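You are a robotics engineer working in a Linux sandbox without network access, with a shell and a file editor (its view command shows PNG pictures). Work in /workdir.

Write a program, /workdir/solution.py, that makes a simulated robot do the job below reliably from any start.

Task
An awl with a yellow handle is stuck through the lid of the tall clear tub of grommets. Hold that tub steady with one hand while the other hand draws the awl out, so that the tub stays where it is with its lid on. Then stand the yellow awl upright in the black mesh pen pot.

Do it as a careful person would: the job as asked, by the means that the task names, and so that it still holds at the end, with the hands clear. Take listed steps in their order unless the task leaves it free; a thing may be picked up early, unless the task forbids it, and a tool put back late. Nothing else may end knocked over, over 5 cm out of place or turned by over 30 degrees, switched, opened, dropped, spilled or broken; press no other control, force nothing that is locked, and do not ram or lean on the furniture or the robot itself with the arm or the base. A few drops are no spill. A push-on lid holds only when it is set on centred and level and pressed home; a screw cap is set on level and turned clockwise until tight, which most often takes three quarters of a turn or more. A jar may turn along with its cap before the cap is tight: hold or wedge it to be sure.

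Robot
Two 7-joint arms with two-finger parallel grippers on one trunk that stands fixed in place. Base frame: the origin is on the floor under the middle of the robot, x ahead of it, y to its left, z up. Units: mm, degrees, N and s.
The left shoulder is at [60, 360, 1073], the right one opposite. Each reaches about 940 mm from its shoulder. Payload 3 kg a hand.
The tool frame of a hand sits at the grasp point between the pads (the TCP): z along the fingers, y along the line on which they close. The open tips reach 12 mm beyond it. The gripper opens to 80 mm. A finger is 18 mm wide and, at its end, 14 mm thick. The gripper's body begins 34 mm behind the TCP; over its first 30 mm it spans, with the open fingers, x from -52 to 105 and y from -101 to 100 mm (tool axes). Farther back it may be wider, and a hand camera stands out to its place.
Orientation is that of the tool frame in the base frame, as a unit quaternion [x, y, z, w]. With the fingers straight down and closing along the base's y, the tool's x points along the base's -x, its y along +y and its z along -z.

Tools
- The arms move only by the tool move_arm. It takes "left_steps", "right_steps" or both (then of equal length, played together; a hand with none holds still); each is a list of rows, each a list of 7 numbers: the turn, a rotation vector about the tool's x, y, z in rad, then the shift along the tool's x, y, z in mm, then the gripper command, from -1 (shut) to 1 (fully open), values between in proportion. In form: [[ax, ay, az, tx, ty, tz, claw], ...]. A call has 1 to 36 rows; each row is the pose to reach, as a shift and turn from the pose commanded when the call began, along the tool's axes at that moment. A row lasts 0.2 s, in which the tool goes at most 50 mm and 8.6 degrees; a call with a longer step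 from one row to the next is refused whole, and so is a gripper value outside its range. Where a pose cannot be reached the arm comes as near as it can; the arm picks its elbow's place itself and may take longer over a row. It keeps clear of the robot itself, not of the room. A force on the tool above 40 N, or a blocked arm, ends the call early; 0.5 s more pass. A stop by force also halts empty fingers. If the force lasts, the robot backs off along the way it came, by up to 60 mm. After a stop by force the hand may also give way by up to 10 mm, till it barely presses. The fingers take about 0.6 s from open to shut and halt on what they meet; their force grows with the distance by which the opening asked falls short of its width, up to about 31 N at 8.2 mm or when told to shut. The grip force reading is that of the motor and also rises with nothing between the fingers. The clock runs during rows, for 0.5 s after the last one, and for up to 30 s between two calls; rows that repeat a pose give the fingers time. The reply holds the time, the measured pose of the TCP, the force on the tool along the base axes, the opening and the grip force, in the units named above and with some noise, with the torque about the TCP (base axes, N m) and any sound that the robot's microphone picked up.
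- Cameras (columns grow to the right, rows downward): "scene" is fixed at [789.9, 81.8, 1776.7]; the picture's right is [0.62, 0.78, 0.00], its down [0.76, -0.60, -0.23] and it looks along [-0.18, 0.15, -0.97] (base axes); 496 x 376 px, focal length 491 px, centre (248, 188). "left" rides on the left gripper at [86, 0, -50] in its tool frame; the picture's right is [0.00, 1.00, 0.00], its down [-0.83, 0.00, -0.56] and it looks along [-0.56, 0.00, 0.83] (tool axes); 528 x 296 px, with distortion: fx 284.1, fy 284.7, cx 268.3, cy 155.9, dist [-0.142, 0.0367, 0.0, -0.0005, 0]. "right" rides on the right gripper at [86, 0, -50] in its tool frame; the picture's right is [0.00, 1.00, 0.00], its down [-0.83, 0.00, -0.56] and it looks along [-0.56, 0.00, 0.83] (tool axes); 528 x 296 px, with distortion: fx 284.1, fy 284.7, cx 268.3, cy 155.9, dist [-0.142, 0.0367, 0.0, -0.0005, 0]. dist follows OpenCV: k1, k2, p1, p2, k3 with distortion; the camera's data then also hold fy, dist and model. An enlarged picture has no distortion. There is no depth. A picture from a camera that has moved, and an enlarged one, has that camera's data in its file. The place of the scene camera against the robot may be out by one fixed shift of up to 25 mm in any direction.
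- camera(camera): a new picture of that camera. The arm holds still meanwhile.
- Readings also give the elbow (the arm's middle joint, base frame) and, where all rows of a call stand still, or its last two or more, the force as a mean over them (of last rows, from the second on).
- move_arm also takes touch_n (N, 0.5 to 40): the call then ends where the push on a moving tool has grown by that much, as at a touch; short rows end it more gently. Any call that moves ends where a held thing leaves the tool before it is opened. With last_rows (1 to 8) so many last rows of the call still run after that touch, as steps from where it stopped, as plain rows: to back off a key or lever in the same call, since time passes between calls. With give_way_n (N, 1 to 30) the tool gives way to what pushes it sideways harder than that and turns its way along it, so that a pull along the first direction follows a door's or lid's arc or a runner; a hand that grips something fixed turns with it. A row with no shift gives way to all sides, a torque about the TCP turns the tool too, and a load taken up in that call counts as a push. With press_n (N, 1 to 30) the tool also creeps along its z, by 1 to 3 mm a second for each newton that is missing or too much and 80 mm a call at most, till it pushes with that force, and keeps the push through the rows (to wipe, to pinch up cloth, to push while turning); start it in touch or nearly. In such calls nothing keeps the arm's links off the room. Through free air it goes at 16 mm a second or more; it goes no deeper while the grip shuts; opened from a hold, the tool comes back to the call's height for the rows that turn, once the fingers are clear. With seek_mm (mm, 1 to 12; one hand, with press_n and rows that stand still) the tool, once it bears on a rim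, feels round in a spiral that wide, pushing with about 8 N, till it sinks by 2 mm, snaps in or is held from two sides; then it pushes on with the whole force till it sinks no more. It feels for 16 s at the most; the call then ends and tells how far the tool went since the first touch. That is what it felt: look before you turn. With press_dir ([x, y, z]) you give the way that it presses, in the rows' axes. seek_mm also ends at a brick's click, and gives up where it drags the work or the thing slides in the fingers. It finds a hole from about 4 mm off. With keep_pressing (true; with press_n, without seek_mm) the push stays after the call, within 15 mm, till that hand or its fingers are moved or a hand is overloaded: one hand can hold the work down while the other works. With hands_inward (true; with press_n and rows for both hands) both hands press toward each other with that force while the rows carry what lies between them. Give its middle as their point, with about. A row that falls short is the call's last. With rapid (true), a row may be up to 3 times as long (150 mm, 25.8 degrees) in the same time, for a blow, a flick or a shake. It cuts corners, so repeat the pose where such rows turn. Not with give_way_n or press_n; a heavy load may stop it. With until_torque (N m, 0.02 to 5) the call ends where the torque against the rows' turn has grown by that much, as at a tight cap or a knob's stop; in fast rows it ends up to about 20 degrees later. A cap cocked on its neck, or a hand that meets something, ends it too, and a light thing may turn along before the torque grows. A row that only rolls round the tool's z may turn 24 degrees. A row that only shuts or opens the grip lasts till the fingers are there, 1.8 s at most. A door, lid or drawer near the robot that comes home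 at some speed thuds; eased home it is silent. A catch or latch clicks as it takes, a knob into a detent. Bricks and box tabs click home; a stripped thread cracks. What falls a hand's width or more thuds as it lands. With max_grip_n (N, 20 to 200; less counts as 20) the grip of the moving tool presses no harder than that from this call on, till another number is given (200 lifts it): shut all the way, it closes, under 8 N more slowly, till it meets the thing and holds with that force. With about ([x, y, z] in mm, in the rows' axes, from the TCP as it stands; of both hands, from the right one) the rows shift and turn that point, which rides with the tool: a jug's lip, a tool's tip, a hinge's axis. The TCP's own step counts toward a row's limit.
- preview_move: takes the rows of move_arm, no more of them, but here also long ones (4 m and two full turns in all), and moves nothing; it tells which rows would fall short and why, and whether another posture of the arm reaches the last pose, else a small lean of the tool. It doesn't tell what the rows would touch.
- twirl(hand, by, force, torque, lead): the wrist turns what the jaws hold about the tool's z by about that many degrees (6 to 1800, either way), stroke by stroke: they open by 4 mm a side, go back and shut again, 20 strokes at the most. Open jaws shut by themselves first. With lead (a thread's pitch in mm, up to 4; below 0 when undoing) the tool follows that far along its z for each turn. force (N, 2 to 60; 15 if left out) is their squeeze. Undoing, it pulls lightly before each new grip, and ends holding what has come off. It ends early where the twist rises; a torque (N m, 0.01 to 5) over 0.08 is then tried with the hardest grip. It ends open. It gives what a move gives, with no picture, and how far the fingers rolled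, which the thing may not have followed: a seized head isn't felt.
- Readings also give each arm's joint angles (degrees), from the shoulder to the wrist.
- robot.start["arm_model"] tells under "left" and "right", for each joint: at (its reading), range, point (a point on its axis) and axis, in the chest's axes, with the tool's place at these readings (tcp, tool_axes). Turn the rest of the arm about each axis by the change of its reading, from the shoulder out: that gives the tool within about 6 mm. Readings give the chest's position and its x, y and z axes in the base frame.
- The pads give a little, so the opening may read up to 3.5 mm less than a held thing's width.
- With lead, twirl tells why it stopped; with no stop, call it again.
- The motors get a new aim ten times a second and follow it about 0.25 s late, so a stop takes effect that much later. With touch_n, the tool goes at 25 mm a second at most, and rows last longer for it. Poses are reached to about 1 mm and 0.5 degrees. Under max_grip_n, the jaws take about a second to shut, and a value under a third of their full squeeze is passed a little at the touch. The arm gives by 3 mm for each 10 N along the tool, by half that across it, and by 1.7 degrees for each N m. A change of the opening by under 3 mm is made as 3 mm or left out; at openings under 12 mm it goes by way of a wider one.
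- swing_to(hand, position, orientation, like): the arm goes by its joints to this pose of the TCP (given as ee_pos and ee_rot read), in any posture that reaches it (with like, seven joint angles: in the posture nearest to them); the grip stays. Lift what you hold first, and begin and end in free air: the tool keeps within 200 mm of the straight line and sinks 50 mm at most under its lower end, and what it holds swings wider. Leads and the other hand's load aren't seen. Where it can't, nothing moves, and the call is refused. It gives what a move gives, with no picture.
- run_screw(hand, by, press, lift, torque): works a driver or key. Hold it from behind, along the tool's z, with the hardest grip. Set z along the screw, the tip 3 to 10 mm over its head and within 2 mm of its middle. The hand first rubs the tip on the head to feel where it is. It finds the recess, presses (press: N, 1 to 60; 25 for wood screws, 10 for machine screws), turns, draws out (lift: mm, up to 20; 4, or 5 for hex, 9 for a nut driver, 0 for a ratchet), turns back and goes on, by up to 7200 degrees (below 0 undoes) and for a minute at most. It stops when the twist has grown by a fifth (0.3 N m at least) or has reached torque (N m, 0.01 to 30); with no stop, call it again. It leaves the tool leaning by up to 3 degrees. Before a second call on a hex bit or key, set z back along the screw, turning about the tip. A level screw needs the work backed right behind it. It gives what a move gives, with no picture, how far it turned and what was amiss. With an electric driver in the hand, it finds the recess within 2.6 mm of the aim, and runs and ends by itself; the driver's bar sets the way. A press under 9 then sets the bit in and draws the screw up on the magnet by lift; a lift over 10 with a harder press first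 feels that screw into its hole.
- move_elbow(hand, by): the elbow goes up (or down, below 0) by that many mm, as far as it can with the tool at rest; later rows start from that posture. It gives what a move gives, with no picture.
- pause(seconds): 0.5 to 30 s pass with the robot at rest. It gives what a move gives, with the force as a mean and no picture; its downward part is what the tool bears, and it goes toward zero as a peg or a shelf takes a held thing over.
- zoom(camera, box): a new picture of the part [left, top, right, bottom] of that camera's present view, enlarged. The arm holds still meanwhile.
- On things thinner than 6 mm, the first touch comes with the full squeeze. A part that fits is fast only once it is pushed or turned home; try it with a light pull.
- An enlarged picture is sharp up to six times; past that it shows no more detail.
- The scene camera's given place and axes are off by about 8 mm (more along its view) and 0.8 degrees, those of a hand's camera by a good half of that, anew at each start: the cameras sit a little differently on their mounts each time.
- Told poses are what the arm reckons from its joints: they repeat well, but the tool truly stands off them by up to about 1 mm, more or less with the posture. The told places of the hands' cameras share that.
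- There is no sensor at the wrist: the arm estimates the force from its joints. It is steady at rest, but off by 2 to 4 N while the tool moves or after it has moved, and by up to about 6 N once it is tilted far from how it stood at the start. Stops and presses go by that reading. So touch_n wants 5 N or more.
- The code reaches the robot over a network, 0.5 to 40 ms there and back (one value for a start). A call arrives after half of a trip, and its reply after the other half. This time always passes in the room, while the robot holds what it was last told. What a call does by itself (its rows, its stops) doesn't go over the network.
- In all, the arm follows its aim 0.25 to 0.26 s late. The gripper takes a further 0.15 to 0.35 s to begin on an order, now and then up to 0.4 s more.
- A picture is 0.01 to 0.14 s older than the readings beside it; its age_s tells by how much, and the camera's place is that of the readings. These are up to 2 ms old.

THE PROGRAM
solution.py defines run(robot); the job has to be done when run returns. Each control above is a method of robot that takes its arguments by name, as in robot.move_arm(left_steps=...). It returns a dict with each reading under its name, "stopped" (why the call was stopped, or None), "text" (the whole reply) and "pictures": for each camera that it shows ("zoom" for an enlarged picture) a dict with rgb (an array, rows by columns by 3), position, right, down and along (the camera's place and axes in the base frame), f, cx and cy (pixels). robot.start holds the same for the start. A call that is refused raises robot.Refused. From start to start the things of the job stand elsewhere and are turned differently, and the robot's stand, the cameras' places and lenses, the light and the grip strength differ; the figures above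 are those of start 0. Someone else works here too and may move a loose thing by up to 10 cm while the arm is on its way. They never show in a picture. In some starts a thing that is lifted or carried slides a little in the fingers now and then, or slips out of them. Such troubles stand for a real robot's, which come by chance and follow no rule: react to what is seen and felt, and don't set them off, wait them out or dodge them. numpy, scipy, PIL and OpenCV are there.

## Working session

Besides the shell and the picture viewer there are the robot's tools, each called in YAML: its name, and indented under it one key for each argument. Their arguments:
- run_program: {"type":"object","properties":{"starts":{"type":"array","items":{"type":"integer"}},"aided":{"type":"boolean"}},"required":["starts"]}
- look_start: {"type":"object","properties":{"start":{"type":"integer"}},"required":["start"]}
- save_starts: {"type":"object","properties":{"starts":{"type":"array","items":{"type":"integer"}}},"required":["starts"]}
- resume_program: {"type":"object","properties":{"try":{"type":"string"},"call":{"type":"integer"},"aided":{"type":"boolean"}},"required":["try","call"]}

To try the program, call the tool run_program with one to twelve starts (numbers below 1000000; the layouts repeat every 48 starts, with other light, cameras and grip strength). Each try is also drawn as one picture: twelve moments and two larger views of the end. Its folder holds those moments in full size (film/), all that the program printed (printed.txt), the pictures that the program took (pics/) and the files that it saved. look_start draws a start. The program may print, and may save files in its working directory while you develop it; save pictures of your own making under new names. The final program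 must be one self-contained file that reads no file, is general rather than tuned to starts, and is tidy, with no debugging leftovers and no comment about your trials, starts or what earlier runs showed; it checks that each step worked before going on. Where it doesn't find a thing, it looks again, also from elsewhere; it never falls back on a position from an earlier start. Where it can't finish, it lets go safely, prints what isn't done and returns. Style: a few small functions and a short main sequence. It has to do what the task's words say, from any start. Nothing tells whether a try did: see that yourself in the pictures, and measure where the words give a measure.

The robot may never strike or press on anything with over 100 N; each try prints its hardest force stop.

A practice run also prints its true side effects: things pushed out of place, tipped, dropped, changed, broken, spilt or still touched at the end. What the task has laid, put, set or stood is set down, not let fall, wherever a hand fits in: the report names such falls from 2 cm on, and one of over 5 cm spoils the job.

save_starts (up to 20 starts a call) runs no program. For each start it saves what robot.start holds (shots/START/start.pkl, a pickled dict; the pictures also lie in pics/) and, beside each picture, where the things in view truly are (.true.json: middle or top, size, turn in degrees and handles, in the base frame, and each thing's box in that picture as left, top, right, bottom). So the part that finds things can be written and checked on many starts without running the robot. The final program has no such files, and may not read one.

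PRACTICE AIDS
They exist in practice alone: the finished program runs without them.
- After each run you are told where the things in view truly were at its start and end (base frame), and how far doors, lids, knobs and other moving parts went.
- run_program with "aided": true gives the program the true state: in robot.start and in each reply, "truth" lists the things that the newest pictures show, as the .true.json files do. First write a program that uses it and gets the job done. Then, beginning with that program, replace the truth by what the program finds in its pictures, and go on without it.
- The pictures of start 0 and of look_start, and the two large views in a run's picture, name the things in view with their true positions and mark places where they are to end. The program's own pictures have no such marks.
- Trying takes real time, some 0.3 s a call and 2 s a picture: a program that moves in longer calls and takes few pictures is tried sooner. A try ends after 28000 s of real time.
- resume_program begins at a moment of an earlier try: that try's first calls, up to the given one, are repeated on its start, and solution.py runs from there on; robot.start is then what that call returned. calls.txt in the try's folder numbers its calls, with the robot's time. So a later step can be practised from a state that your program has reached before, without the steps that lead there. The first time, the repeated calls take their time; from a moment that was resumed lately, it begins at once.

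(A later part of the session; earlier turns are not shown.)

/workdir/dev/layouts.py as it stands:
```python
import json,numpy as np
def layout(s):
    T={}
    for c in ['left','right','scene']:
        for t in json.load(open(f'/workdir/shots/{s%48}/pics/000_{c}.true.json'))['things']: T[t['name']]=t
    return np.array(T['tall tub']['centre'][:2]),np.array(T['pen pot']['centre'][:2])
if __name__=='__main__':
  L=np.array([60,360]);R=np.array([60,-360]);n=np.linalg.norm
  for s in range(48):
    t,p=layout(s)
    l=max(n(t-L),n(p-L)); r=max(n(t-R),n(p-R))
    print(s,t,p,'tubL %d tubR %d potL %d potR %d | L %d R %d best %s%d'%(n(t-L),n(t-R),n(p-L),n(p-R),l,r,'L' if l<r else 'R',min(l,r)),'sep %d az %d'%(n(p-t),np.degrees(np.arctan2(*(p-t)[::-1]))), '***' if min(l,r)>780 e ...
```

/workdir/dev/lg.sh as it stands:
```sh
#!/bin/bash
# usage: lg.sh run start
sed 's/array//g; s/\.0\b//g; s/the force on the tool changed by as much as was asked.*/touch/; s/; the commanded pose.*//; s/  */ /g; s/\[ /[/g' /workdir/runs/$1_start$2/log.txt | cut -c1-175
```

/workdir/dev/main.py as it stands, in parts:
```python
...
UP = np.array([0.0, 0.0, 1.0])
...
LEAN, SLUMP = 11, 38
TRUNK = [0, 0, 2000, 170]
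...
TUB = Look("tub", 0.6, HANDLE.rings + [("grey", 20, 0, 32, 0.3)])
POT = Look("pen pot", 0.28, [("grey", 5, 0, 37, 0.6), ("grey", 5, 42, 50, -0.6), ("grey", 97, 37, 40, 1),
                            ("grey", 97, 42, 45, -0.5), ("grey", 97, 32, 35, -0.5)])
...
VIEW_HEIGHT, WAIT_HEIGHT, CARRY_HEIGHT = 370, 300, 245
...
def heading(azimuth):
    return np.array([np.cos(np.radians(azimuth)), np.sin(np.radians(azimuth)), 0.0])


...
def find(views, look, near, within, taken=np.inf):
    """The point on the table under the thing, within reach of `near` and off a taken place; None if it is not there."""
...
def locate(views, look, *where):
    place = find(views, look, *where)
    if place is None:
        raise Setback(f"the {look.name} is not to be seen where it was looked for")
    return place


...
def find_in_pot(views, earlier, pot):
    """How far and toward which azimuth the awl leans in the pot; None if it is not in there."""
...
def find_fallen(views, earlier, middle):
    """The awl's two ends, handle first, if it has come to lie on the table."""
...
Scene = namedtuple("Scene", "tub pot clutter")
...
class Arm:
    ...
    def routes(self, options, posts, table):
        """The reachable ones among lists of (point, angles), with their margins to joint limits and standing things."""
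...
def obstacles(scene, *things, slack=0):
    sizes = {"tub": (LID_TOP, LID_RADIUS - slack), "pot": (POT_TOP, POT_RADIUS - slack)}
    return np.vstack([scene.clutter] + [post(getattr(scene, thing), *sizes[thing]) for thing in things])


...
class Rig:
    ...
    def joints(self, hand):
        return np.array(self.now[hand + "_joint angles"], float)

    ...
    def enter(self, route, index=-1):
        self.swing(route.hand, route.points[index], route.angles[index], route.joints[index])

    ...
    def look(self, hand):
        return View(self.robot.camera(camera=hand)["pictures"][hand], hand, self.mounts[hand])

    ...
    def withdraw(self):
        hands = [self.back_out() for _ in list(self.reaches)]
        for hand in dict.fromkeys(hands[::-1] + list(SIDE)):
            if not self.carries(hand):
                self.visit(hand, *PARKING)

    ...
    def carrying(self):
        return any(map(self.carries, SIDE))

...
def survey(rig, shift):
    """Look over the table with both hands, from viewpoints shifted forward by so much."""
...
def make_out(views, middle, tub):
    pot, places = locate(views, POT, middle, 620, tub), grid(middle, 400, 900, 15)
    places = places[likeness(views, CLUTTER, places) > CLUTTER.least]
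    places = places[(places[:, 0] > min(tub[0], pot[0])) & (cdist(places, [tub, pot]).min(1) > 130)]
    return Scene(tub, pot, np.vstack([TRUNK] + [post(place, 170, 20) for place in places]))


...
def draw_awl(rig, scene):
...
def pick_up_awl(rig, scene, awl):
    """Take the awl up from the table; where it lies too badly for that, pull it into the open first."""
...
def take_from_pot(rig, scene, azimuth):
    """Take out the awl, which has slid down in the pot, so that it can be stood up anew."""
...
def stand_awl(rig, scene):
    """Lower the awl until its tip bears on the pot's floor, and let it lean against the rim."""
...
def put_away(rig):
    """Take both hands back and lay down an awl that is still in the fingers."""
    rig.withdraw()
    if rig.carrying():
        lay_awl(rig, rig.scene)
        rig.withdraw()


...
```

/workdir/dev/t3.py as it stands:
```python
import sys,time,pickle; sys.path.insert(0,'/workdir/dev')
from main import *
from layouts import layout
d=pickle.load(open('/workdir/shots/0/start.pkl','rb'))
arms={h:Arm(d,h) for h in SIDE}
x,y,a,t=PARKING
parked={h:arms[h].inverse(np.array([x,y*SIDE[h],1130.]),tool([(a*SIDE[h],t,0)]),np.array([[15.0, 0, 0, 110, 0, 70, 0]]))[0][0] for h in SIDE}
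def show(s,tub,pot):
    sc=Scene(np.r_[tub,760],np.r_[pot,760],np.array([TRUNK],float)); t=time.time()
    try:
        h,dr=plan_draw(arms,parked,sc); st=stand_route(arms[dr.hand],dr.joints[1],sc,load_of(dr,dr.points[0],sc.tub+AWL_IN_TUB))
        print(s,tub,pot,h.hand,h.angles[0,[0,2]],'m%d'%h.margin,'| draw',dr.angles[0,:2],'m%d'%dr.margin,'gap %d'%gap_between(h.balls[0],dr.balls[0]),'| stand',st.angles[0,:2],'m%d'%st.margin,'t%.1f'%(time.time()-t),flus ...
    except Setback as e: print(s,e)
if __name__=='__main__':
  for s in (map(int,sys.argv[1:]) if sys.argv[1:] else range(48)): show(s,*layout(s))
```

```bash
cd /workdir; cat > dev/ed.py <<'EOF'
class E:
    def __init__(s,f='/workdir/dev/main.py'): s.f=f; s.s=open(f).read()
    def rep(s,a,b):
        assert s.s.count(a)==1,(s.s.count(a),a); s.s=s.s.replace(a,b)
    def between(s,a,b,new):
        assert s.s.count(a)==1,(s.s.count(a),a)
        i=s.s.index(a); j=s.s.index(b,i); s.s=s.s[:i]+new+s.s[j:]
    def save(s): compile(s.s,s.f,'exec'); open(s.f,'w').write(s.s)
EOF
cat > /tmp/ed2.py <<'EOF'
import sys; sys.path.insert(0,'/workdir/dev')
from ed import E
e=E()
e.rep('''# ---------------------------------------------------------------- moving''','''def plan_looks(arm, scene):
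    """Two roomy viewpoints on different sides of the pot."""
    options = [[(scene.pot + VIEW_HEIGHT * UP - 110 * heading(azimuth), (azimuth, 0, 0))] for azimuth in range(0, 360, 20)]
    pairs = itertools.combinations(arm.routes(options, obstacles(scene), scene.pot[2]), 2)
    return max(pairs, key=lambda p: min(np.linalg.norm(p[0].points - p[1].points), 200) + 3 * min(p[0].margin, p[1].margin, 30)
               - 0.2 * abs(np.vstack([p[0].joints, p[1].joints])[:, 4:]).max(), default=())


# ---------------------------------------------------------------- moving''')
e.between('def work_round(','def put_away','''def look_into_pot(rig):
    """How far and toward which azimuth the awl leans in the pot; None if it is not seen in there."""
    hand, views = "left" if rig.scene.pot[1] > 0 else "right", []
    for viewpoint in plan_looks(rig.arms[hand], rig.scene):
        rig.enter(viewpoint)
        views.append(rig.look(hand))
    rig.withdraw()
    pot = find(views, POT, rig.scene.pot, 130, rig.scene.tub) if views else None
    if pot is None:
        return None
    rig.scene = rig.scene._replace(pot=locate(views, POT, pot, 12))
    return find_in_pot(views, rig.first_views, rig.scene.pot)


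def fetch_awl(rig, shift):
    """Look over the table and take the awl from where it is."""
    views, middle = survey(rig, shift), np.array([600.0, 0, rig.table])
    tub = find(views, TUB, rig.scene.tub, 120, rig.scene.pot) if rig.drawn else locate(views, TUB, middle, 620)
    rig.scene = make_out(views, middle, rig.scene.tub if tub is None else tub)
    rig.withdraw()
    if tub is not None:
        draw_awl(rig, rig.scene)
    elif not rig.carrying():
        pick_up_awl(rig, rig.scene, find_fallen(views, rig.first_views, middle))


def work_round(rig, number):
    """Do what is still to be done; True once the awl is seen to stand in the pot."""
    if number:
        rig.withdraw()
    in_pot = look_into_pot(rig) if rig.drawn and not rig.carrying() else None
    if in_pot is None:
        fetch_awl(rig, 30 * (number % 3))
    elif in_pot[0] == SLUMP:
        take_from_pot(rig, rig.scene, in_pot[1])
    else:
        return True
    if rig.carrying():
        try:
            stand_awl(rig, rig.scene)
        except BadGrip as setback:
            print(f"Changing the grip, because {setback}.")
            put_away(rig)
    return False


''')
e.rep('''def draw_awl(rig, scene):
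    rig.withdraw()
''','''def draw_awl(rig, scene):
''')
e.rep('''pull it into the open first."""
    rig.withdraw()
''','''pull it into the open first."""
''')
e.rep('''stood up anew."""
    rig.withdraw()
''','''stood up anew."""
''')
e.save()
EOF
python3 /tmp/ed2.py; cat > dev/t13.py <<'EOF'
import sys; sys.path.insert(0,'/workdir/dev')
from t3 import *
for s in range(48):
    t,p=layout(s); hand='left' if p[1]>0 else 'right'; sc=Scene(np.r_[t,760],np.r_[p,760],np.array([TRUNK],float))
    print(s,[(int(r.angles[0,0]),int(r.margin),int(r.joints[0,4]),int(r.joints[0,6])) for r in plan_looks(arms[hand],sc)],end='; ')
EOF
cd /tmp; python3 /workdir/dev/t13.py; cp /workdir/dev/main.py /workdir/solution.py
```

```text
0 [(60, 70, 5, 63), (300, 65, -5, -66)]; 1 [(40, 67, 0, 79), (260, 82, 0, -81)]; 2 [(320, 42, -1, 82), (100, 44, -1, -84)]; 3 [(280, 82, 0, -70), (60, 63, 2, 87)]; 4 [(280, 60, 1, -78), (60, 65, 3, 83)]; 5 [(200, 77, 0, -130), (340, 28, 2, 22)]; 6 [(320, 35, -1, 77), (100, 43, -1, -88)]; 7 [(40, 58, 6, 67), (280, 66, -5, -62)]; 8 [(60, 75, 0, 77), (280, 81, 0, -84)]; 9 [(320, 77, 2, 75), (100, 72, -4, -79)]; 10 [(80, 81, -1, -68), (300, 65, 4, 86)]; 11 [(100, 77, -5, -81), (320, 79, 4, 70)]; 12 [(280, 42, 1, -77), (60, 49, 0, 88)]; 13 [(60, 24, 8, 75), (280, 22, -8, -75)]; 14 [(260, 76, 0, -73), (40, 33, 0, 88)]; 15 [(100, 81, 0, -79), (320, 61, 0, 80)]; 16 [(260, 80, -1, -77), (40, 58, 3, 77)]; 17 [(60, 48, -1, 76), (280, 57, -6, -84)]; 18 [(280, 81, -1, -74), (60, 72, 2, 82)]; 19 [(300, 53, 1, -75), (80, 58, 0, 89)]; 20 [(100, 61, 1, -76), (320, 34, 0, 87)]; 21 [(320, 64, 0, 80), (100, 69, -1, -81)]; 22 [(280, 79, -3, -70), (60, 68, 9, 79)]; 23 [(100, 57, -2, -79), (320, 39, 2, 81)]; 24 [(60, 37, -1, 93), (260, 39, -2, -93)]; 25 [(40, 71, 0, 78), (260, 82,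 0, -83)]; 26 [(300, 82, 0, -74), (80, 66, 0, 85)]; 27 [(40, 73, 5, 62), (280, 62, -6, -68)]; 28 [(280, 36, 1, -81), (60, 40, 2, 85)]; 29 [(40, 71, 0, 78), (260, 78, 0, -83)]; 30 [(300, 59, 1, -78), (80, 65, 3, 83)]; 31 [(280, 52, 1, -78), (60, 58, 3, 83)]; 32 [(300, 80, 0, -72), (80, 62, 0, 87)]; 33 [(60, 80, 3, 66), (280, 67, -11, -83)]; 34 [(40, 63, 0, 74), (260, 74, 0, -89)]; 35 [(40, 37, 2, 81), (260, 38, -2, -82)]; 36 [(260, 62, 0, -75), (40, 30, 0, 88)]; 37 [(60, 74, 0, 79), (280, 76, 0, -83)]; 38 [(280, 81, -1, -70), (60, 70, 5, 83)]; 39 [(60, 59, -1, 76), (280, 67, 0, -88)]; 40 [(280, 81, -1, -77), (60, 75, 2, 80)]; 41 [(280, 64, 0, -79), (60, 68, 2, 82)]; 42 [(60, 54, -1, 74), (280, 65, 0, -90)]; 43 [(260, 13, 0, -111), (100, 12, 10, 112)]; 44 [(80, 66, 0, 78), (300, 54, -4, -81)]; 45 [(60, 65, 0, 86), (280, 75, 0, -76)]; 46 [(300, 80, -2, -72), (80, 71, 5, 81)]; 47 [(260, 65, -2, -79), (40, 48, 2, 80)]; 
```

run_program:
  starts: [8,11,14,21,32,37,38,10,40,41,42,43]
  aided: true

```text
start 8: the program ran to its end; ended at 134 s after 68 calls; force stops 0; side effects: none; picture: runs/035_start8/film.png
truly, at the start (base frame, mm): tall tub middle [700.0, -110.0, 812.0], turned -90.0 degrees; grommet awl middle [699.0, -110.0, 819.0], turned -70.0 degrees; pen pot middle [629.0, 297.0, 809.0], turned 1.0 degrees; tall tub lid middle [700.0, -110.0, 863.0], turned -90.0 degrees
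truly, at the end (base frame, mm): tall tub middle [701.0, -113.0, 812.0], turned -86.0 degrees; grommet awl middle [613.0, 281.0, 819.0], turned -81.0 degrees; pen pot middle [629.0, 297.0, 809.0], turned 1.0 degrees
swing left [-12.  -1.   8. 111.   0.  70. -85.] [ 11.6  -1.5 -16.  111.4  -0.5  70.1 -84.3] None
Done: the awl stands in the pen pot.

start 11: the program ran to its end; ended at 443 s after 227 calls; force stops 0; side effects: none; picture: runs/035_start11/film.png
truly, at the start (base frame, mm): tall tub middle [596.0, -200.0, 812.0], turned -90.0 degrees; grommet awl middle [595.0, -200.0, 819.0], turned -70.0 degrees; pen pot middle [715.0, -58.0, 809.0], turned -162.0 degrees; tall tub lid middle [596.0, -200.0, 863.0], turned -90.0 degrees
truly, at the end (base frame, mm): tall tub middle [598.0, -199.0, 812.0], turned -94.0 degrees; grommet awl middle [767.0, -131.0, 818.0], turned -174.0 degrees; pen pot middle [755.0, -113.0, 809.0], turned -164.0 degrees
Looking again, because the left hand did not get through.
Changing the grip, because the awl did not come down on the floor of the pot.
Looking again, because the awl is not in the fingers.
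Done: the awl stands in the pen pot.

start 14: the program ran to its end; ended at 282 s after 136 calls; force stops 0; side effects: none; picture: runs/035_start14/film.png
truly, at the start (base frame, mm): tall tub middle [600.0, -215.0, 812.0], turned -90.0 degrees; grommet awl middle [599.0, -215.0, 819.0], turned -70.0 degrees; pen pot middle [522.0, 6.0, 809.0], turned 71.0 degrees; tall tub lid middle [600.0, -215.0, 863.0], turned -90.0 degrees
truly, at the end (base frame, mm): tall tub middle [598.0, -218.0, 812.0], turned -93.0 degrees; grommet awl middle [630.0, -9.0, 818.0], turned 118.0 degrees; pen pot middle [617.0, 7.0, 809.0], turned 74.0 degrees
Looking again, because the awl is not in the fingers.
swing left [ 58.   1. -10. 108.   0.  71.  88.] [ 30.5   1.2  17.7 108.2  -0.4  70.5  88.4] None
Looking again, because the awl is not in the fingers.
swing left [ 58.   1. -10. 108.   0.  71.  88.] [ 29.8   1.6  18.8 107.8  -0.8  70.6  88.7] None
Done: the awl stands in the pen pot.

start 21: the program ran to its end; ended at 815 s after 435 calls; force stops 0; side effects: awl yellow on the floor; picture: runs/035_start21/film.png
truly, at the start (base frame, mm): tall tub middle [650.0, -261.0, 812.0], turned -90.0 degrees; grommet awl middle [649.0, -261.0, 819.0], turned -70.0 degrees; pen pot middle [539.0, -96.0, 809.0], turned -135.0 degrees; tall tub lid middle [650.0, -261.0, 863.0], turned -90.0 degrees
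truly, at the end (base frame, mm): tall tub middle [650.0, -262.0, 812.0], turned -92.0 degrees; pen pot middle [539.0, -96.0, 809.0], turned -135.0 degrees
Looking again, because the left arm was stopped.
Changing the grip, because the awl did not come down on the floor of the pot.
Looking again, because the awl is not to be seen.
Looking again, because the awl is not to be seen.
Looking again, because the awl lies where no hand gets at it.
Looking again, because the awl is not to be seen.
Looking again, because the awl is not to be seen.
Looking again, because the awl is not to be seen.
Looking again, because the awl is not to be seen.
Looking again, because the awl is not to be seen.
Looking again, because the awl lies where no hand gets at it.
Looking again, because the awl is not to be seen.
Not done: the awl is not seen to stand in the pen pot.

start 32: the program ran to its end; ended at 746 s after 382 calls; force stops 0; side effects: none; picture: runs/035_start32/film.png
truly, at the start (base frame, mm): tall tub middle [600.0, -38.0, 812.0], turned -90.0 degrees; grommet awl middle [599.0, -38.0, 819.0], turned -70.0 degrees; pen pot middle [651.0, 384.0, 809.0], turned -37.0 degrees; tall tub lid middle [600.0, -38.0, 863.0], turned -90.0 degrees
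truly, at the end (base frame, mm): tall tub middle [603.0, -34.0, 812.0], turned -95.0 degrees; grommet awl middle [665.0, 368.0, 817.0], turned 66.0 degrees; pen pot middle [652.0, 381.0, 809.0], turned -39.0 degrees
Changing the grip, because the awl did not come down on the floor of the pot.
Looking again, because the left hand did not get through.
Changing the grip, because the awl did not come down on the floor of the pot.
Looking again, because the left hand did not get through.
Looking again, because the awl is not in the fingers.
Done: the awl stands in the pen pot.

start 37: the program ran to its end; ended at 218 s after 110 calls; force stops 0; side effects: none; picture: runs/035_start37/film.png
truly, at the start (base frame, mm): tall tub middle [601.0, -100.0, 812.0], turned -90.0 degrees; grommet awl middle [600.0, -100.0, 819.0], turned -70.0 degrees; pen pot middle [620.0, 279.0, 809.0], turned 171.0 degrees; tall tub lid middle [601.0, -100.0, 863.0], turned -90.0 degrees
truly, at the end (base frame, mm): tall tub middle [602.0, -102.0, 812.0], turned -92.0 degrees; grommet awl middle [631.0, 259.0, 818.0], turned -115.0 degrees; pen pot middle [621.0, 278.0, 809.0], turned 172.0 degrees
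Looking again, because the right hand did not get through.
Done: the awl stands in the pen pot.

start 38: the program ran to its end; ended at 132 s after 67 calls; force stops 0; side effects: none; picture: runs/035_start38/film.png
truly, at the start (base frame, mm): tall tub middle [700.0, -128.0, 812.0], turned -90.0 degrees; grommet awl middle [699.0, -128.0, 819.0], turned -70.0 degrees; pen pot middle [693.0, 159.0, 809.0], turned 168.0 degrees; tall tub lid middle [700.0, -128.0, 863.0], turned -90.0 degrees
truly, at the end (base frame, mm): tall tub middle [700.0, -130.0, 812.0], turned -90.0 degrees; grommet awl middle [692.0, 135.0, 819.0], turned -58.0 degrees; pen pot middle [692.0, 158.0, 809.0], turned 169.0 degrees
Done: the awl stands in the pen pot.

start 10: the program ran to its end; ended at 128 s after 67 calls; force stops 0; side effects: none; picture: runs/035_start10/film.png
truly, at the start (base frame, mm): tall tub middle [600.0, -264.0, 812.0], turned -90.0 degrees; grommet awl middle [599.0, -264.0, 819.0], turned -70.0 degrees; pen pot middle [673.0, -139.0, 809.0], turned 1.0 degrees; tall tub lid middle [600.0, -264.0, 863.0], turned -90.0 degrees
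truly, at the end (base frame, mm): tall tub middle [600.0, -267.0, 812.0], turned -90.0 degrees; grommet awl middle [666.0, -162.0, 819.0], turned -74.0 degrees; pen pot middle [672.0, -140.0, 809.0], turned 2.0 degrees
Done: the awl stands in the pen pot.

start 40: the program ran to its end; ended at 139 s after 67 calls; force stops 0; side effects: none; picture: runs/035_start40/film.png
truly, at the start (base frame, mm): tall tub middle [600.0, -108.0, 812.0], turned -90.0 degrees; grommet awl middle [599.0, -108.0, 819.0], turned -70.0 degrees; pen pot middle [674.0, 231.0, 809.0], turned -137.0 degrees; tall tub lid middle [600.0, -108.0, 863.0], turned -90.0 degrees
truly, at the end (base frame, mm): tall tub middle [605.0, -103.0, 812.0], turned -96.0 degrees; grommet awl middle [685.0, 214.0, 818.0], turned -30.0 degrees; pen pot middle [674.0, 231.0, 809.0], turned -137.0 degrees
Done: the awl stands in the pen pot.

start 41: the program ran to its end; ended at 135 s after 67 calls; force stops 0; side effects: none; picture: runs/035_start41/film.png
truly, at the start (base frame, mm): tall tub middle [691.0, -200.0, 812.0], turned -90.0 degrees; grommet awl middle [690.0, -200.0, 819.0], turned -70.0 degrees; pen pot middle [588.0, 240.0, 809.0], turned -105.0 degrees; tall tub lid middle [691.0, -200.0, 863.0], turned -90.0 degrees
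truly, at the end (base frame, mm): tall tub middle [691.0, -201.0, 812.0], turned -88.0 degrees; grommet awl middle [589.0, 216.0, 819.0], turned -59.0 degrees; pen pot middle [588.0, 240.0, 809.0], turned -104.0 degrees
Done: the awl stands in the pen pot.

start 42: the program ran to its end; ended at 141 s after 68 calls; force stops 0; side effects: none; picture: runs/035_start42/film.png
truly, at the start (base frame, mm): tall tub middle [600.0, -53.0, 812.0], turned -90.0 degrees; grommet awl middle [599.0, -53.0, 819.0], turned -70.0 degrees; pen pot middle [584.0, 340.0, 809.0], turned 119.0 degrees; tall tub lid middle [600.0, -53.0, 863.0], turned -90.0 degrees
truly, at the end (base frame, mm): tall tub middle [601.0, -55.0, 812.0], turned -88.0 degrees; grommet awl middle [573.0, 318.0, 819.0], turned -69.0 degrees; pen pot middle [584.0, 340.0, 809.0], turned 119.0 degrees
Done: the awl stands in the pen pot.

start 43: the program ran to its end; ended at 144 s after 68 calls; force stops 0; side effects: none; picture: runs/035_start43/film.png
truly, at the start (base frame, mm): tall tub middle [498.0, -150.0, 812.0], turned -90.0 degrees; grommet awl middle [497.0, -150.0, 819.0], turned -70.0 degrees; pen pot middle [384.0, 325.0, 809.0], turned 51.0 degrees; tall tub lid middle [498.0, -150.0, 863.0], turned -90.0 degrees
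truly, at the end (base frame, mm): tall tub middle [496.0, -151.0, 812.0], turned -90.0 degrees; grommet awl middle [397.0, 302.0, 819.0], turned 15.0 degrees; pen pot middle [383.0, 321.0, 809.0], turned 57.0 degrees
Done: the awl stands in the pen pot.
```

```bash
cd /workdir; for s in 11 14; do echo == $s; dev/lg.sh 035 $s | grep -v "^find awl\|^slide.*touch"; done
```

```text
== 11
find tub 620 [593. -199. 760.1] 1.24
find pen pot 620 [713. -57. 760.1] 0.55
plan right [95. 72. 135.] 67 [300. 0. 0.] 53
trace before hold t 51.7 gap 80 F [0.9, 0, -0.2] (([-47.3, 0. , 241.2]), [595, -200, 819], 2) [[596, -200, 812], [715, -58, 809]]
hold [1.6 -0.4 0.5] [-1.9, -0.8, 18.1] 42.9 11.1
trace held t 62 gap 80 F [1, -0.3, -0.5] (([-48.9, 0.7, 240.4]), [596, -201, 820], 2) [[597, -200, 812], [715, -58, 809]]
take [1.1 -3. -0.9] 0 [-1.000e-01 -8.000e-01 1.141e+02]
trace pinched t 77.4 gap 10.6 F [1.7, 0.3, 0.3] (([-0.1, 1.9, 58.2]), [596, -201, 820], 2) [[598, -200, 812], [715, -58, 809]]
slide left [-0.7 -0.7 -89. ] [1.1, 0.4, -1.6] 0 stopped in row 5 (left hand): the held thing left the tool
SETBACK 78.7 the left hand did not get through stopped in row 5 (left hand): the held thing left the tool
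slide right [0.3 1.6 -2.9] [0.5, -0.3, -1] 50.2 None
find pen pot 130 [714. -58. 760.1] 0.55
find pen pot 12 [714.5 -58.5 760.1] 0.56
in pot (29, 340) [0.06 0.07 0.07 0.08 0.03]
find tub 120 [596.5 -201.5 760.1] 1.21
find pen pot 620 [713. -57. 760.1] 0.55
plan right [95. 72. 135.] 68 [300. 0. 0.] 47
trace before hold t 160.8 gap 28.2 F [-0.4, -0.7, 0.3] (([-45.9, 8. , 242.1]), [604, -198, 819], 10) [[598, -199, 812], [715, -58, 809]]
hold [1.8 -0.6 0.9] [3.3, 1.6, 14.3] 42.2 7.8
trace held t 170.2 gap 28.2 F [-0.1, -1.2, 0] (([-47.4, 8.4, 242.2]), [605, -199, 819], 10) [[599, -200, 812], [715, -58, 809]]
take [0.3 0.9 0.2] 0 [1.000e-01 -9.000e-01 1.152e+02]
trace pinched t 185.2 gap 9.6 F [1.4, 1.2, 2.5] (([-2. , 4.7, 60.3]), [602, -200, 819], 5) [[598, -200, 812], [715, -58, 809]]
trace lifted t 188.9 gap 9.6 F [0, -0.2, -1.1] (([-2.2, 1. , 60.9]), [598, -202, 942], 3) [[598, -200, 812], [715, -58, 809]]
slide right [0.1 1.9 -3.9] [1.4, 0.8, 0.2] 49.9 None
stand [300. 11. 0.] 80
carry 16 [-0. 0.4 0.2] 0.5 [2. 0. -3. -0. 2. 1. -1.]
find pen pot 130 [712. -58. 760.1] 0.45
trace lookout t 205.7 gap 9.6 F [-0.2, -0.1, 0] (([-2. , 0.2, 61.5]), [685, -8, 944], 5) [[598, -199, 812], [715, -58, 809]]
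carry 6 [0.5 -0.1 -0.2] 0.6 [2. -0. -3. 1. 2. -1. -1.]
find pen pot 12 [712.5 -57.5 760.1] 0.59
trace entry t 207.4 gap 9.6 F [-0.2, 0.2, -0.1] (([-2.4, 0.6, 62.5]), [694, -20, 940], 13) [[598, -199, 812], [715, -58, 809]]
slide left [-6.5 10.6 62.6] [-0.3, 0.4, 0.3] 0 stopped in row 6 (left hand): the held thing left the tool
find pen pot 130 [714. -58. 760.1] 0.55
find pen pot 12 [714.5 -58.5 760.1] 0.56
in pot (29, 340) [0.06 0.07 0.07 0.08 0.03]
find tub 120 [491. -256. 760.1] 0.47
find pen pot 620 [713. -59. 760.1] 0.54
fallen [657.18033989 17.24429495 765.55037618] 144 0.57 0.26 middle [612. 50. 766.]
rake left [652. 18. 775.] [120. -45. 0.] 37
slide left [-0.2 0.5 3.1] [2.6, -2.8, 5.6] 0 None
slide left [0.4 0.6 -2.5] [-0.2, 1.2, -1.2] 0 None
find pen pot 130 [754. -112. 760.1] 0.5
find pen pot 12 [754.5 -112. 760.1] 0.52
in pot (6, 172) [0.05 0.03 0.04 0.05 0.04]
find tub 120 [563. -276. 760.1] 0.43
find pen pot 620 [753. -115. 760.1] 0.4
fallen [621.76021507 80.68677049 765.55037618] 142 0.59 0.32 middle [578. 115. 766.]
pick right [617. 84. 776.] [-38. -45. 0.] 43
take [0.3 0.3 -0.5] 45 [67.5 -0.4 81. ]
trace pinched t 337.4 gap 11.2 F [0, -0.8, 0.3] (([28.9, 0.6, 42.1]), [578, 116, 766], 90) [[598, -199, 812], [755, -113, 809]]
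trace lifted t 341.1 gap 11.2 F [0.5, 0.5, -0.1] (([25.9, -0.2, 44.6]), [577, 115, 887], 86) [[598, -199, 812], [755, -113, 809]]
stand [300. 34. 0.] 36
SETBACK 342.7 the awl is not in the fingers stopped in row 5 (right hand): the held thing left the tool
find pen pot 130 [754. -112. 760.1] 0.52
find pen pot 12 [754.5 -113. 760.1] 0.54
in pot (20, 40) [0.05 0.05 0.06 0.05 0.03]
find tub 120 [489. -254. 760.1] 0.43
find pen pot 620 [753. -113. 760.1] 0.52
fallen [627.89316741 61.61320399 765.55037618] 134 0.47 0.28 middle [589. 102. 766.]
pick right [624. 66. 776.] [-46. -45. 0.] 25
take [0.4 0.2 -0.5] 45 [67.6 -0.4 81.1]
trace pinched t 400.7 gap 11.2 F [-0.8, 0.4, 1.4] (([28.3, 1.3, 42.7]), [590, 103, 765], 90) [[598, -199, 812], [755, -113, 809]]
trace lifted t 404.5 gap 11.2 F [0.2, 0.5, -1.4] (([29.4, 0.9, 42.6]), [589, 103, 891], 90) [[598, -199, 812], [755, -113, 809]]
stand [300. 34. 0.] 37
carry 22 [0.3 -0.5 0.1] 0.2 [0. -0. -0. 0. 0. 0. -0.]
find pen pot 130 [754. -112. 760.1] 0.44
trace lookout t 409.4 gap 11.2 F [-2.7, 1.8, 0.2] (([29.3, 1.2, 42.3]), [696, -12, 958], 34) [[598, -199, 812], [755, -113, 809]]
carry 9 [-1.4 0.4 0.2] 0.3 [2. 0. -2. 0. 1. -0. -0.]
find pen pot 12 [754. -111.5 760.1] 0.45
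trace entry t 411.6 gap 11.2 F [-1.9, 3.2, -0.5] (([28.5, 0.9, 43.5]), [776, -152, 941], 11) [[598, -199, 812], [755, -113, 809]]
down [0.8 0.4 0. ]
trace down t 420.8 gap 11.2 F [-0.1, 1, 0.4] (([29.1, 0.2, 42. ]), [766, -129, 819], 11) [[598, -199, 812], [755, -113, 809]]
trace stood t 427.9 gap 20.2 F [-0.6, 1.5, -1] (([116.9, 0.7, 132.4]), [767, -131, 818], 12) [[598, -199, 812], [755, -113, 809]]
find pen pot 130 [754. -114. 760.1] 0.5
find pen pot 12 [754.5 -113. 760.1] 0.52
in pot (20, 304) [0.61 0.64 0.68 0.58 0.34]
== 14
find tub 620 [599. -213. 760.6] 1.34
find pen pot 620 [523. 9. 760.6] 0.47
plan left [-110. 72. -45.] 31 [60. 0. 0.] 53
trace before hold t 56.2 gap 80 F [0, -0.3, 0] (([-43.1, -0.7, 241. ]), [599, -215, 819], 2) [[600, -215, 812], [522, 6, 809]]
hold [1.4 -0.4 0.1] [0.2, 1.9, 16.1] 43 8.6
trace held t 66.2 gap 80 F [0, 0, 0.1] (([-41.7, -2.2, 240.3]), [600, -217, 820], 2) [[599, -218, 812], [522, 6, 809]]
take [2.4 -3. -1.3] 0 [-0.2 0.6 113.7]
trace pinched t 81.3 gap 10.8 F [-0.9, -0.1, 1] (([2.3, 0.4, 58.3]), [600, -218, 820], 2) [[599, -218, 812], [522, 6, 809]]
trace lifted t 85.1 gap 10.8 F [0.1, 0.5, -0.4] (([1.4, 0.8, 59. ]), [600, -217, 944], 2) [[599, -219, 812], [522, 6, 809]]
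slide left [-2.4 0. -7.9] [-0.1, -1.2, -3.2] 50.4 None
stand [75. 11. 0.] 43
SETBACK 101.9 the awl is not in the fingers stopped in row 10 (right hand): the held thing left the tool
find pen pot 130 [524. 8. 760.6] 0.43
find pen pot 12 [523. 7.5 760.6] 0.45
in pot (20, 112) [0.07 0.08 0.09 0.07 0.02]
find tub 120 [500. -236.5 760.6] 0.4
find pen pot 620 [523. 7. 760.6] 0.48
fallen [413.72909085 -11.86526714 766.14183562] 336 0.58 0.32 middle [464. -34. 766.]
pick left [419. -14. 776.] [156. -45. 0.] 15
take [0.2 0.2 -0.8] 45 [67.7 0.3 80.7]
trace pinched t 156.1 gap 11.3 F [0.8, -0.2, 1.2] (([27.9, -0.4, 42.4]), [465, -34, 765], 90) [[598, -218, 812], [614, 9, 809]]
trace lifted t 159.8 gap 11.3 F [1.9, 0.4, -1.7] (([28. , -0.5, 42.6]), [465, -34, 889], 90) [[598, -218, 812], [614, 9, 809]]
stand [180. 34. 0.] 43
SETBACK 167.5 the awl is not in the fingers stopped in row 8 (left hand): the held thing left the tool
find pen pot 130 [616. 10. 760.6] 0.41
find pen pot 12 [615.5 10. 760.6] 0.43
in pot (29, 0) [0.01 0.01 0.01 0.02 0.01]
find tub 120 [508. -234.5 760.6] 0.41
find pen pot 620 [615. 11. 760.6] 0.52
fallen [475.95128101 21.60487053 766.14183562] 176 0.43 0.25 middle [421. 25. 766.]
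pick left [470. 22. 776.] [-4. -15. 0.] 25
take [-0.5 0.4 -1.7] 75 [98.8 -0.3 35. ]
trace pinched t 226 gap 11 F [-0.9, -0.4, -0.7] (([45.5, 0.1, 21.9]), [420, 26, 765], 90) [[598, -218, 812], [614, 9, 809]]
trace lifted t 229.7 gap 11 F [-1.4, 0.9, 1] (([45.2, -0.4, 21.7]), [420, 25, 890], 90) [[598, -218, 812], [614, 9, 809]]
stand [300. 64. 0.] 27
carry 43 [-0.4 -0.1 -0. ] 0.2 [-61. -0. 61. -1. 7. 2. -5.]
find pen pot 130 [614. 14. 760.6] 0.31
trace lookout t 239.4 gap 11 F [0.6, 0.6, -0.6] (([45.5, 0.2, 21.5]), [527, 163, 969], 53) [[598, -218, 812], [614, 9, 809]]
carry 48 [-0.1 0.5 -0.4] 0.4 [-53. 6. 60. -3. -3. -17. -14.]
find pen pot 12 [614.5 13. 760.6] 0.32
trace entry t 250.1 gap 11 F [2, -0.9, -2.3] (([45.4, 0.2, 21.1]), [638, -28, 942], 10) [[598, -218, 812], [614, 9, 809]]
down [0.6 0.2 -0.8]
trace down t 259.3 gap 11 F [2, 0.5, -1.1] (([45.3, -0.3, 21.3]), [626, -6, 819], 11) [[598, -218, 812], [614, 9, 809]]
trace stood t 266.7 gap 20 F [2.9, 1, -2.5] (([165.7, 2.7, 58.7]), [630, -9, 818], 13) [[598, -218, 812], [617, 7, 809]]
find pen pot 130 [618. 8. 760.6] 0.45
find pen pot 12 [618. 8.5 760.6] 0.45
in pot (20, 308) [0.53 0.53 0.54 0.42 0.22]
```

```bash
cd /workdir; for s in 21; do echo == $s; dev/lg.sh 035 $s | grep -v "^find awl\|^slide.*touch" | head -60; done
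```

```text
== 21
find tub 620 [649. -259. 761.4] 1.29
find pen pot 620 [539. -97. 761.4] 0.51
plan left [-105. 72. -45.] 31 [60. 0. 0.] 70
trace before hold t 51.1 gap 80.1 F [0.4, 0.4, 0.1] (([-42.4, -0.5, 242.4]), [649, -261, 819], 2) [[650, -261, 812], [539, -96, 809]]
hold [0.6 -0.6 0.1] [-1.8, -0.1, 16] 42 7.6
trace held t 60.5 gap 80.1 F [-0.1, 0.5, 0.2] (([-44. , -3.5, 242.7]), [652, -261, 819], 2) [[651, -262, 812], [539, -96, 809]]
take [4.3 -0.1 -1.2] 0 [-0.4 -0.6 113.8]
trace pinched t 76.3 gap 10.6 F [-0.6, 1.3, 2.2] (([2.3, 0.4, 59.2]), [652, -261, 820], 2) [[651, -262, 812], [539, -96, 809]]
trace lifted t 80.1 gap 10.6 F [-0.1, 0.5, 0.2] (([2.6, 0.2, 59.6]), [653, -261, 944], 2) [[651, -262, 812], [539, -96, 809]]
slide left [-1.2 -0.3 -6.1] [-0.3, 1.1, -0.4] 50.4 None
SETBACK 94 the left arm was stopped stopped (right hand): the held thing left the tool
find pen pot 130 [540. -96. 761.4] 0.48
find pen pot 12 [540. -95.5 761.4] 0.49
in pot (29, 16) [0.11 0.11 0.12 0.12 0.1 ]
find tub 120 [565. -318. 761.4] 0.42
find pen pot 620 [541. -97. 761.4] 0.52
fallen [828.20614758 237.84040287 766.94978871] 340 0.54 0.35 middle [880. 219. 767.]
rake left [842. 238. 776.] [220. -45. 0.] 76
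slide left [0.5 0.6 -8.1] [-1.6, 0.3, 1] 0 None
find pen pot 130 [540. -96. 761.4] 0.48
find pen pot 12 [540. -95.5 761.4] 0.5
in pot (29, 16) [0.11 0.11 0.11 0.12 0.1 ]
find tub 120 [585. -322. 761.4] 0.41
find pen pot 620 [541. -97. 761.4] 0.53
fallen [840.58075145 201.81614193 766.94978871] 146 0.59 0.33 middle [795. 233. 767.]
rake left [837. 211. 776.] [220. -45. 0.] 75
slide left [1.5 2.6 -8.8] [2.5, 3.2, 7.1] 0 None
slide left [-0.9 -1.4 -3.3] [-1.1, -0.6, 0.6] 0 None
find pen pot 130 [540. -96. 761.4] 0.49
find pen pot 12 [540. -95.5 761.4] 0.5
in pot (29, 16) [0.11 0.11 0.11 0.12 0.1 ]
find tub 120 [559. -318. 761.4] 0.41
find pen pot 620 [539. -97. 761.4] 0.51
fallen [828.18033989 192.24429495 766.94978871] 144 0.61 0.38 middle [783. 225. 767.]
rake left [825. 202. 776.] [220. -45. 0.] 78
slide left [-0.5 -0.5 1.9] [0, 1.1, 2.5] 0 None
find pen pot 130 [540. -96. 761.4] 0.48
find pen pot 12 [540. -95.5 761.4] 0.49
in pot (29, 16) [0.11 0.11 0.12 0.12 0.1 ]
find tub 120 [565. -318. 761.4] 0.42
find pen pot 620 [541. -97. 761.4] 0.52
fallen [780.32050808 145. 766.94978871] 150 0.54 0.28 middle [732. 173. 767.]
rake left [776. 154. 776.] [220. -45. 0.] 60
slide left [-0.1 0. 5.2] [0.2, 1.8, 7.3] 0 None
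slide left [-0.5 -0.6 -2.1] [-0.7, 0, 0.3] 0 None
find pen pot 130 [540. -96. 761.4] 0.48
find pen pot 12 [540. -95.5 761.4] 0.49
in pot (29, 16) [0.11 0.11 0.11 0.12 0.1 ]
find tub 120 [547. -236. 761.4] 0.41
find pen pot 620 [541. -97. 761.4] 0.53
fallen [681.77476608 102.51274712 766.94978871] 344 0.58 0.36 middle [735. 87. 767.]
pick right [688. 101. 777.] [164. -45. 0.] 58
take [-0.2 0.1 -0.9] 45 [68. 0.1 80.8]
trace pinched t 408.3 gap 11.2 F [-0.2, -0.8, 0.9] (([-23.2, 1.1, -7.7]), [666, 106, 765], 89) [[650, -262, 812], [539, -96, 809]]
trace lifted t 412.1 gap 11.2 F [0.6, 0.2, -0.9] (([-23.5, 1.2, -7.5]), [666, 106, 890], 89) [[650, -262, 812], [539, -96, 809]]
stand [165. 34. 0.] 41
carry 39 [0.9 -1.3 0.7] 0.2 [13. -5. -17. 0. 9. -1. -6.]
find pen pot 130 [540. -96. 761.4] 0.4
trace lookout t 421.3 gap 10.9 F [-0.4, 2.1, -0.3] (([-24.9, -0. , -5.2]), [612, -117, 1017], 144) [[650, -262, 812], [539, -96, 809]]
carry 13 [-0.1 0. -0.3] 0.1 [16. -7. -19. -0. 8. 1. -7.]
```

```bash
cd /workdir; dev/lg.sh 035 21 | grep -v "^find \|^slide.*touch\|^in pot" | sed -n 30,60p; ls runs/035_start21/pics | tr '\n' ' ' | cut -c1-1500
```

```text
carry 39 [0.9 -1.3 0.7] 0.2 [13. -5. -17. 0. 9. -1. -6.]
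trace lookout t 421.3 gap 10.9 F [-0.4, 2.1, -0.3] (([-24.9, -0. , -5.2]), [612, -117, 1017], 144) [[650, -262, 812], [539, -96, 809]]
carry 13 [-0.1 0. -0.3] 0.1 [16. -7. -19. -0. 8. 1. -7.]
trace entry t 424.3 gap 10.9 F [0.1, 0.1, 0.1] (([-24.2, 0.4, -5.5]), [480, -81, 1012], 166) [[650, -262, 812], [539, -96, 809]]
slide right [-17. 4.5 92.1] [0.7, 0.1, 0.5] 0 stopped in row 3 (right hand): the held thing left the tool
fallen [569.18385807 -472.41924855 766.94978871] 236 0.09 0.02 middle [538. -518. 767.]
SETBACK 468.5 the awl is not to be seen None
fallen [985.27090915 -488.13473286 766.94978871] 156 0.14 0.07 middle [935. -466. 767.]
SETBACK 506.7 the awl is not to be seen None
fallen [954.79385242 -475.84040287 766.94978871] 160 0.28 0.09 middle [903. -457. 767.]
SETBACK 543.6 the awl lies where no hand gets at it None
fallen [569.18385807 -472.41924855 766.94978871] 236 0.09 0.02 middle [538. -518. 767.]
SETBACK 580.7 the awl is not to be seen None
fallen [1002.79385242 -488.84040287 766.94978871] 160 0.14 0.07 middle [951. -470. 767.]
SETBACK 619.4 the awl is not to be seen None
fallen [954.79385242 -475.84040287 766.94978871] 160 0.27 0.09 middle [903. -457. 767.]
SETBACK 657.5 the awl is not to be seen None
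fallen [569.18385807 -472.41924855 766.94978871] 236 0.1 0.02 middle [538. -518. 767.]
SETBACK 693.3 the awl is not to be seen None
fallen [1000.79385242 -488.84040287 766.94978871] 160 0.15 0.07 middle [949. -470. 767.]
SETBACK 731.6 the awl is not to be seen None
fallen [957.02113033 -474.18033989 766.94978871] 162 0.28 0.09 middle [904. -457. 767.]
SETBACK 771.9 the awl lies where no hand gets at it None
fallen [542.68677049 -507.76021507 766.94978871] 52 0.1 0.02 middle [577. -464. 767.]
SETBACK 811.2 the awl is not to be seen None
000_left.json 000_left.png 000_right.json 000_right.png 000_scene.json 000_scene.png 002_left.json 002_left.png 005_right.json 005_right.png 007_left.json 007_left.png 010_right.json 010_right.png 012_left.json 012_left.png 014_right.json 014_right.png 023_right.json 023_right.png 026_right.json 026_right.png 029_right.json 029_right.png 030_right.json 030_right.png 036_right.json 036_right.png 037_right.json 037_right.png 047_right.json 047_right.png 049_right.json 049_right.png 063_right.json 063_right.png 065_right.json 065_right.png 071_left.json 071_left.png 073_right.json 073_right.png 076_left.json 076_left.png 078_right.json 078_right.png 080_left.json 080_left.png 083_right.json 083_right.png 102_right.json 102_right.png 104_right.json 104_right.png 109_left.json 109_left.png 111_right.json 111_right.png 113_left.json 113_left.png 115_right.json 115_right.png 118_left.json 118_left.png 120_right.json 120_right.png 138_right.json 138_right.png 140_right.json 140_right.png 145_left.json 145_left.png 147_right.json 147_right.png 149_left.json 149_left.png 151_right.json 151_right.png 153_left.json 153_left.png 156_right.json 156_right.png 173_right.json 173_right.png 176_right.json 176_right.png 180_left.json 180_left.png 182_right.json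 182_right.png 184_left.json 184_left.png 186_right.json 186_right.png 189_left.json 189_left.png 191_right.json 191_right.png 208_right.json 208_right.png 210_right.json 210_right.png 214_left.json 214_left.png 217_right.json 217_right.p
```

```bash
cd /workdir; for s in 32 37; do echo == $s; dev/lg.sh 035 $s | grep -v "^find \|^slide.*touch\|^carry\|held\|before hold" ; done
```

```text
== 32
plan right [105. 72. 135.] 78 [270. 0. 0.] 81
hold [2.3 0.5 0.2] [-2.8, 0.7, 16.8] 43.6 11.3
take [4.9 -1.4 -0.8] 0 [0.4 0.6 114.2]
trace pinched t 81.3 gap 10.5 F [0.9, 1.7, -0.6] (([2.3, -0.1, 58.9]), [602, -36, 820], 1) [[603, -35, 812], [651, 384, 809]]
trace lifted t 85.1 gap 10.4 F [0.3, 1, -1.1] (([1.8, -0.8, 59.5]), [602, -36, 944], 1) [[603, -35, 812], [651, 384, 809]]
slide right [-0.3 0.2 -6. ] [-1.8, 1.8, -5.1] 49.7 None
stand [330. -11. 0.] 69
trace lookout t 104 gap 9.8 F [0.5, 0.8, 0.7] (([2.1, -0.4, 60.8]), [617, 400, 944], 4) [[603, -34, 812], [651, 384, 809]]
trace entry t 107.2 gap 9.8 F [1, 1.4, 0] (([1.6, -0.7, 59.7]), [685, 360, 942], 12) [[603, -34, 812], [651, 384, 809]]
in pot (20, 124) [0.05 0.05 0.05 0.04 0.04]
fallen [777.59408547 309.83843791 766.20573553] 346 0.69 0.4 middle [831. 296. 766.]
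rake left [785. 320. 775.] [280. -20. 0.] 49
slide left [-0.6 -0.4 -3.3] [-0.1, 3.2, 2.1] 0 None
in pot (6, 132) [0.05 0.05 0.05 0.05 0.04]
fallen [788.15959713 230.79385242 766.20573553] 290 0.61 0.33 middle [807. 179. 766.]
pick left [790. 225. 776.] [110. -45. 0.] 17
take [-0.2 0.2 -0.6] 45 [67.8 -0.1 81.1]
trace pinched t 235.3 gap 11.1 F [1.2, -0.5, 0.9] (([29.6, -0.3, 43.4]), [808, 177, 766], 90) [[603, -34, 812], [651, 384, 809]]
in pot (20, 120) [0.05 0.04 0.05 0.04 0.04]
fallen [789.50786813 229.54367709 766.20573553] 292 0.66 0.36 middle [810. 178. 766.]
pick left [792. 224. 776.] [112. -45. 0.] 17
take [0.3 0.6 -0.6] 45 [67.9 0.6 81.2]
trace pinched t 298.1 gap 11.3 F [1.1, 0.1, 0.5] (([27.7, 0.8, 42.8]), [810, 178, 765], 90) [[603, -34, 812], [651, 384, 809]]
trace lifted t 301.8 gap 10.7 F [2.2, -1.1, 0.2] (([15.6, 0.3, 53.5]), [809, 179, 873], 73) [[603, -34, 812], [651, 384, 809]]
stand [105. 34. 0.] 25
trace lookout t 310.2 gap 10.7 F [1.8, 0.3, -0.7] (([15.4, 0.2, 54. ]), [673, 285, 950], 17) [[603, -34, 812], [651, 384, 809]]
trace entry t 314.2 gap 10.7 F [2.6, 1.8, 0.5] (([16.1, 0.1, 52.8]), [631, 444, 941], 6) [[603, -34, 812], [651, 384, 809]]
in pot (29, 104) [0.05 0.04 0.05 0.05 0.04]
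fallen [548.47296355 461.69615506 766.20573553] 260 0.44 0.24 middle [539. 407. 766.]
pick left [547. 456. 776.] [80. -45. 0.] 22
take [0.6 -0.3 -0.6] 45 [67.5 0.6 80.8]
trace pinched t 378 gap 11.2 F [1.1, 0.3, 1.5] (([25.8, -0.3, 40.9]), [540, 409, 765], 90) [[603, -34, 812], [651, 384, 809]]
in pot (6, 128) [0.05 0.04 0.04 0.04 0.04]
fallen [564.83843791 459.40591453 766.20573553] 256 0.43 0.24 middle [551. 406. 766.]
pick left [563. 454. 776.] [76. -45. 0.] 15
take [-0.1 0.7 -0.9] 45 [68.3 -0.3 81.2]
trace pinched t 437.4 gap 11.2 F [1.3, 0.8, 0.9] (([26.9, -1.4, 41.5]), [553, 407, 765], 90) [[603, -34, 812], [651, 384, 809]]
trace lifted t 441.1 gap 11.2 F [1.4, 1.8, -0.6] (([26.8, -0.8, 41.7]), [552, 407, 890], 90) [[603, -34, 812], [651, 384, 809]]
stand [15. 34. 0.] 20
in pot (6, 128) [0.05 0.05 0.05 0.04 0.04]
fallen [607.02113033 342.18033989 766.20573553] 198 0.66 0.36 middle [554. 325. 766.]
rake left [600. 344. 776.] [240. -45. 0.] 8
slide left [-1.2 -0.7 -5.1] [0.2, 1.2, -1] 0 None
in pot (29, 104) [0.05 0.05 0.05 0.05 0.03]
fallen [595.40591453 319.83843791 766.20573553] 194 0.79 0.35 middle [542. 306. 766.]
rake left [587. 323. 776.] [260. -45. 0.] 22
slide left [-0.1 -0.1 -4.2] [-0.6, 1.6, -0.5] 0 None
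in pot (6, 132) [0.05 0.04 0.04 0.04 0.03]
fallen [588.80536137 277.78346202 766.20573553] 188 0.7 0.34 middle [534. 270. 766.]
rake left [580. 282. 776.] [260. -45. 0.] 42
slide left [-0. 0.3 -7.8] [-0.1, 2.2, 3] 0 None
in pot (20, 120) [0.05 0.05 0.07 0.04 0.04]
fallen [582.95128101 247.39512947 766.20573553] 184 0.73 0.35 middle [528. 244. 766.]
pick left [577. 247. 776.] [4. -15. 0.] 6
take [-1. -0.7 -1.8] 75 [98.3 0.6 34.8]
trace pinched t 692.8 gap 11.1 F [1.1, 0.6, 0.6] (([42.1, -0.1, 21. ]), [530, 243, 765], 90) [[603, -34, 812], [651, 384, 809]]
trace lifted t 696.5 gap 11.1 F [1.5, 1.1, 0.1] (([41.9, -0.3, 20.8]), [531, 243, 890], 90) [[603, -34, 812], [651, 384, 809]]
stand [315. 64. 0.] 25
trace lookout t 705.9 gap 11.1 F [1.4, 0.2, 0.1] (([41.7, -0.1, 20.3]), [525, 505, 972], 54) [[603, -34, 812], [651, 384, 809]]
trace entry t 714 gap 11.1 F [0.7, -1.4, -0.8] (([42.1, -0.3, 20.3]), [679, 348, 946], 11) [[603, -34, 812], [651, 384, 809]]
down [-0.8 -0. -3.7]
trace down t 723.5 gap 9.8 F [0.9, -0.1, 1.1] (([42.9, -0.1, 20.6]), [662, 370, 818], 14) [[603, -34, 812], [651, 384, 809]]
trace stood t 731.1 gap 19.8 F [0.9, -1.3, -1.1] (([166.8, 0.8, 57.3]), [665, 368, 817], 16) [[603, -34, 812], [652, 381, 809]]
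in pot (20, 320) [0.6 0.64 0.67 0.58 0.36]
== 37
plan left [-110. 72. -45.] 69 [60. 0. 0.] 71
hold [1.6 -0.1 -0.1] [0.4, 0.2, 16.1] 42.8 7.2
take [5.4 -2.8 -1.5] 0 [-1.000e-01 -6.000e-01 1.135e+02]
trace pinched t 80.7 gap 10.9 F [-1.1, -0.9, -1.5] (([2.3, 0.4, 58.3]), [603, -102, 820], 1) [[603, -102, 812], [620, 279, 809]]
trace lifted t 84.5 gap 10.9 F [0.2, 0.2, -1.3] (([2.1, -0.8, 58.4]), [604, -103, 944], 1) [[603, -102, 812], [620, 279, 809]]
slide left [-1.9 -0.4 -4.5] [1, -3.1, -0.8] 50.1 None
stand [45. 11. 0.] 44
trace lookout t 105.1 gap 10.9 F [0.1, -0.1, -0.9] (([0.9, 0.2, 57.7]), [581, 239, 948], 4) [[602, -102, 812], [620, 279, 809]]
trace entry t 107.5 gap 10.9 F [-1.4, -0.5, -0.3] (([1.9, -0.5, 57.9]), [586, 248, 943], 10) [[602, -102, 812], [620, 279, 809]]
in pot (13, 16) [0.1 0.1 0.1 0.08 0.06]
fallen [491.85575219 351.67911114 766.29118324] 130 0.45 0.22 middle [456. 394. 766.]
pick left [488. 356. 776.] [-50. -15. 0.] 15
take [0.5 0.4 -2.3] 75 [99.4 -0.7 34.6]
trace pinched t 168.6 gap 11.2 F [0.3, -0.8, 0.2] (([46.5, -0.2, 20.6]), [456, 395, 766], 91) [[602, -102, 812], [620, 279, 809]]
trace lifted t 172.3 gap 11.2 F [1.4, -1.2, -0.3] (([45.3, -0.3, 22.9]), [456, 394, 889], 88) [[602, -102, 812], [620, 279, 809]]
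stand [300. 64. 0.] 24
trace lookout t 177.2 gap 11.2 F [1.8, 0.7, 1.7] (([45.8, 0.4, 22.6]), [534, 433, 968], 51) [[602, -102, 812], [620, 279, 809]]
trace entry t 184.3 gap 11.2 F [-0.6, 1.3, 2.1] (([45.9, -0.3, 22.9]), [645, 240, 942], 9) [[602, -102, 812], [620, 279, 809]]
down [0. -0.1 -0.1]
trace down t 193.3 gap 11.2 F [0.4, 1.6, 3.1] (([45.6, -0.8, 23.2]), [631, 264, 819], 9) [[602, -102, 812], [620, 279, 809]]
trace stood t 200.5 gap 20.2 F [-1.5, 1.1, 1.9] (([166.2, -3.6, 60.4]), [631, 259, 818], 13) [[602, -102, 812], [621, 278, 809]]
in pot (20, 296) [0.6 0.62 0.62 0.49 0.29]
```

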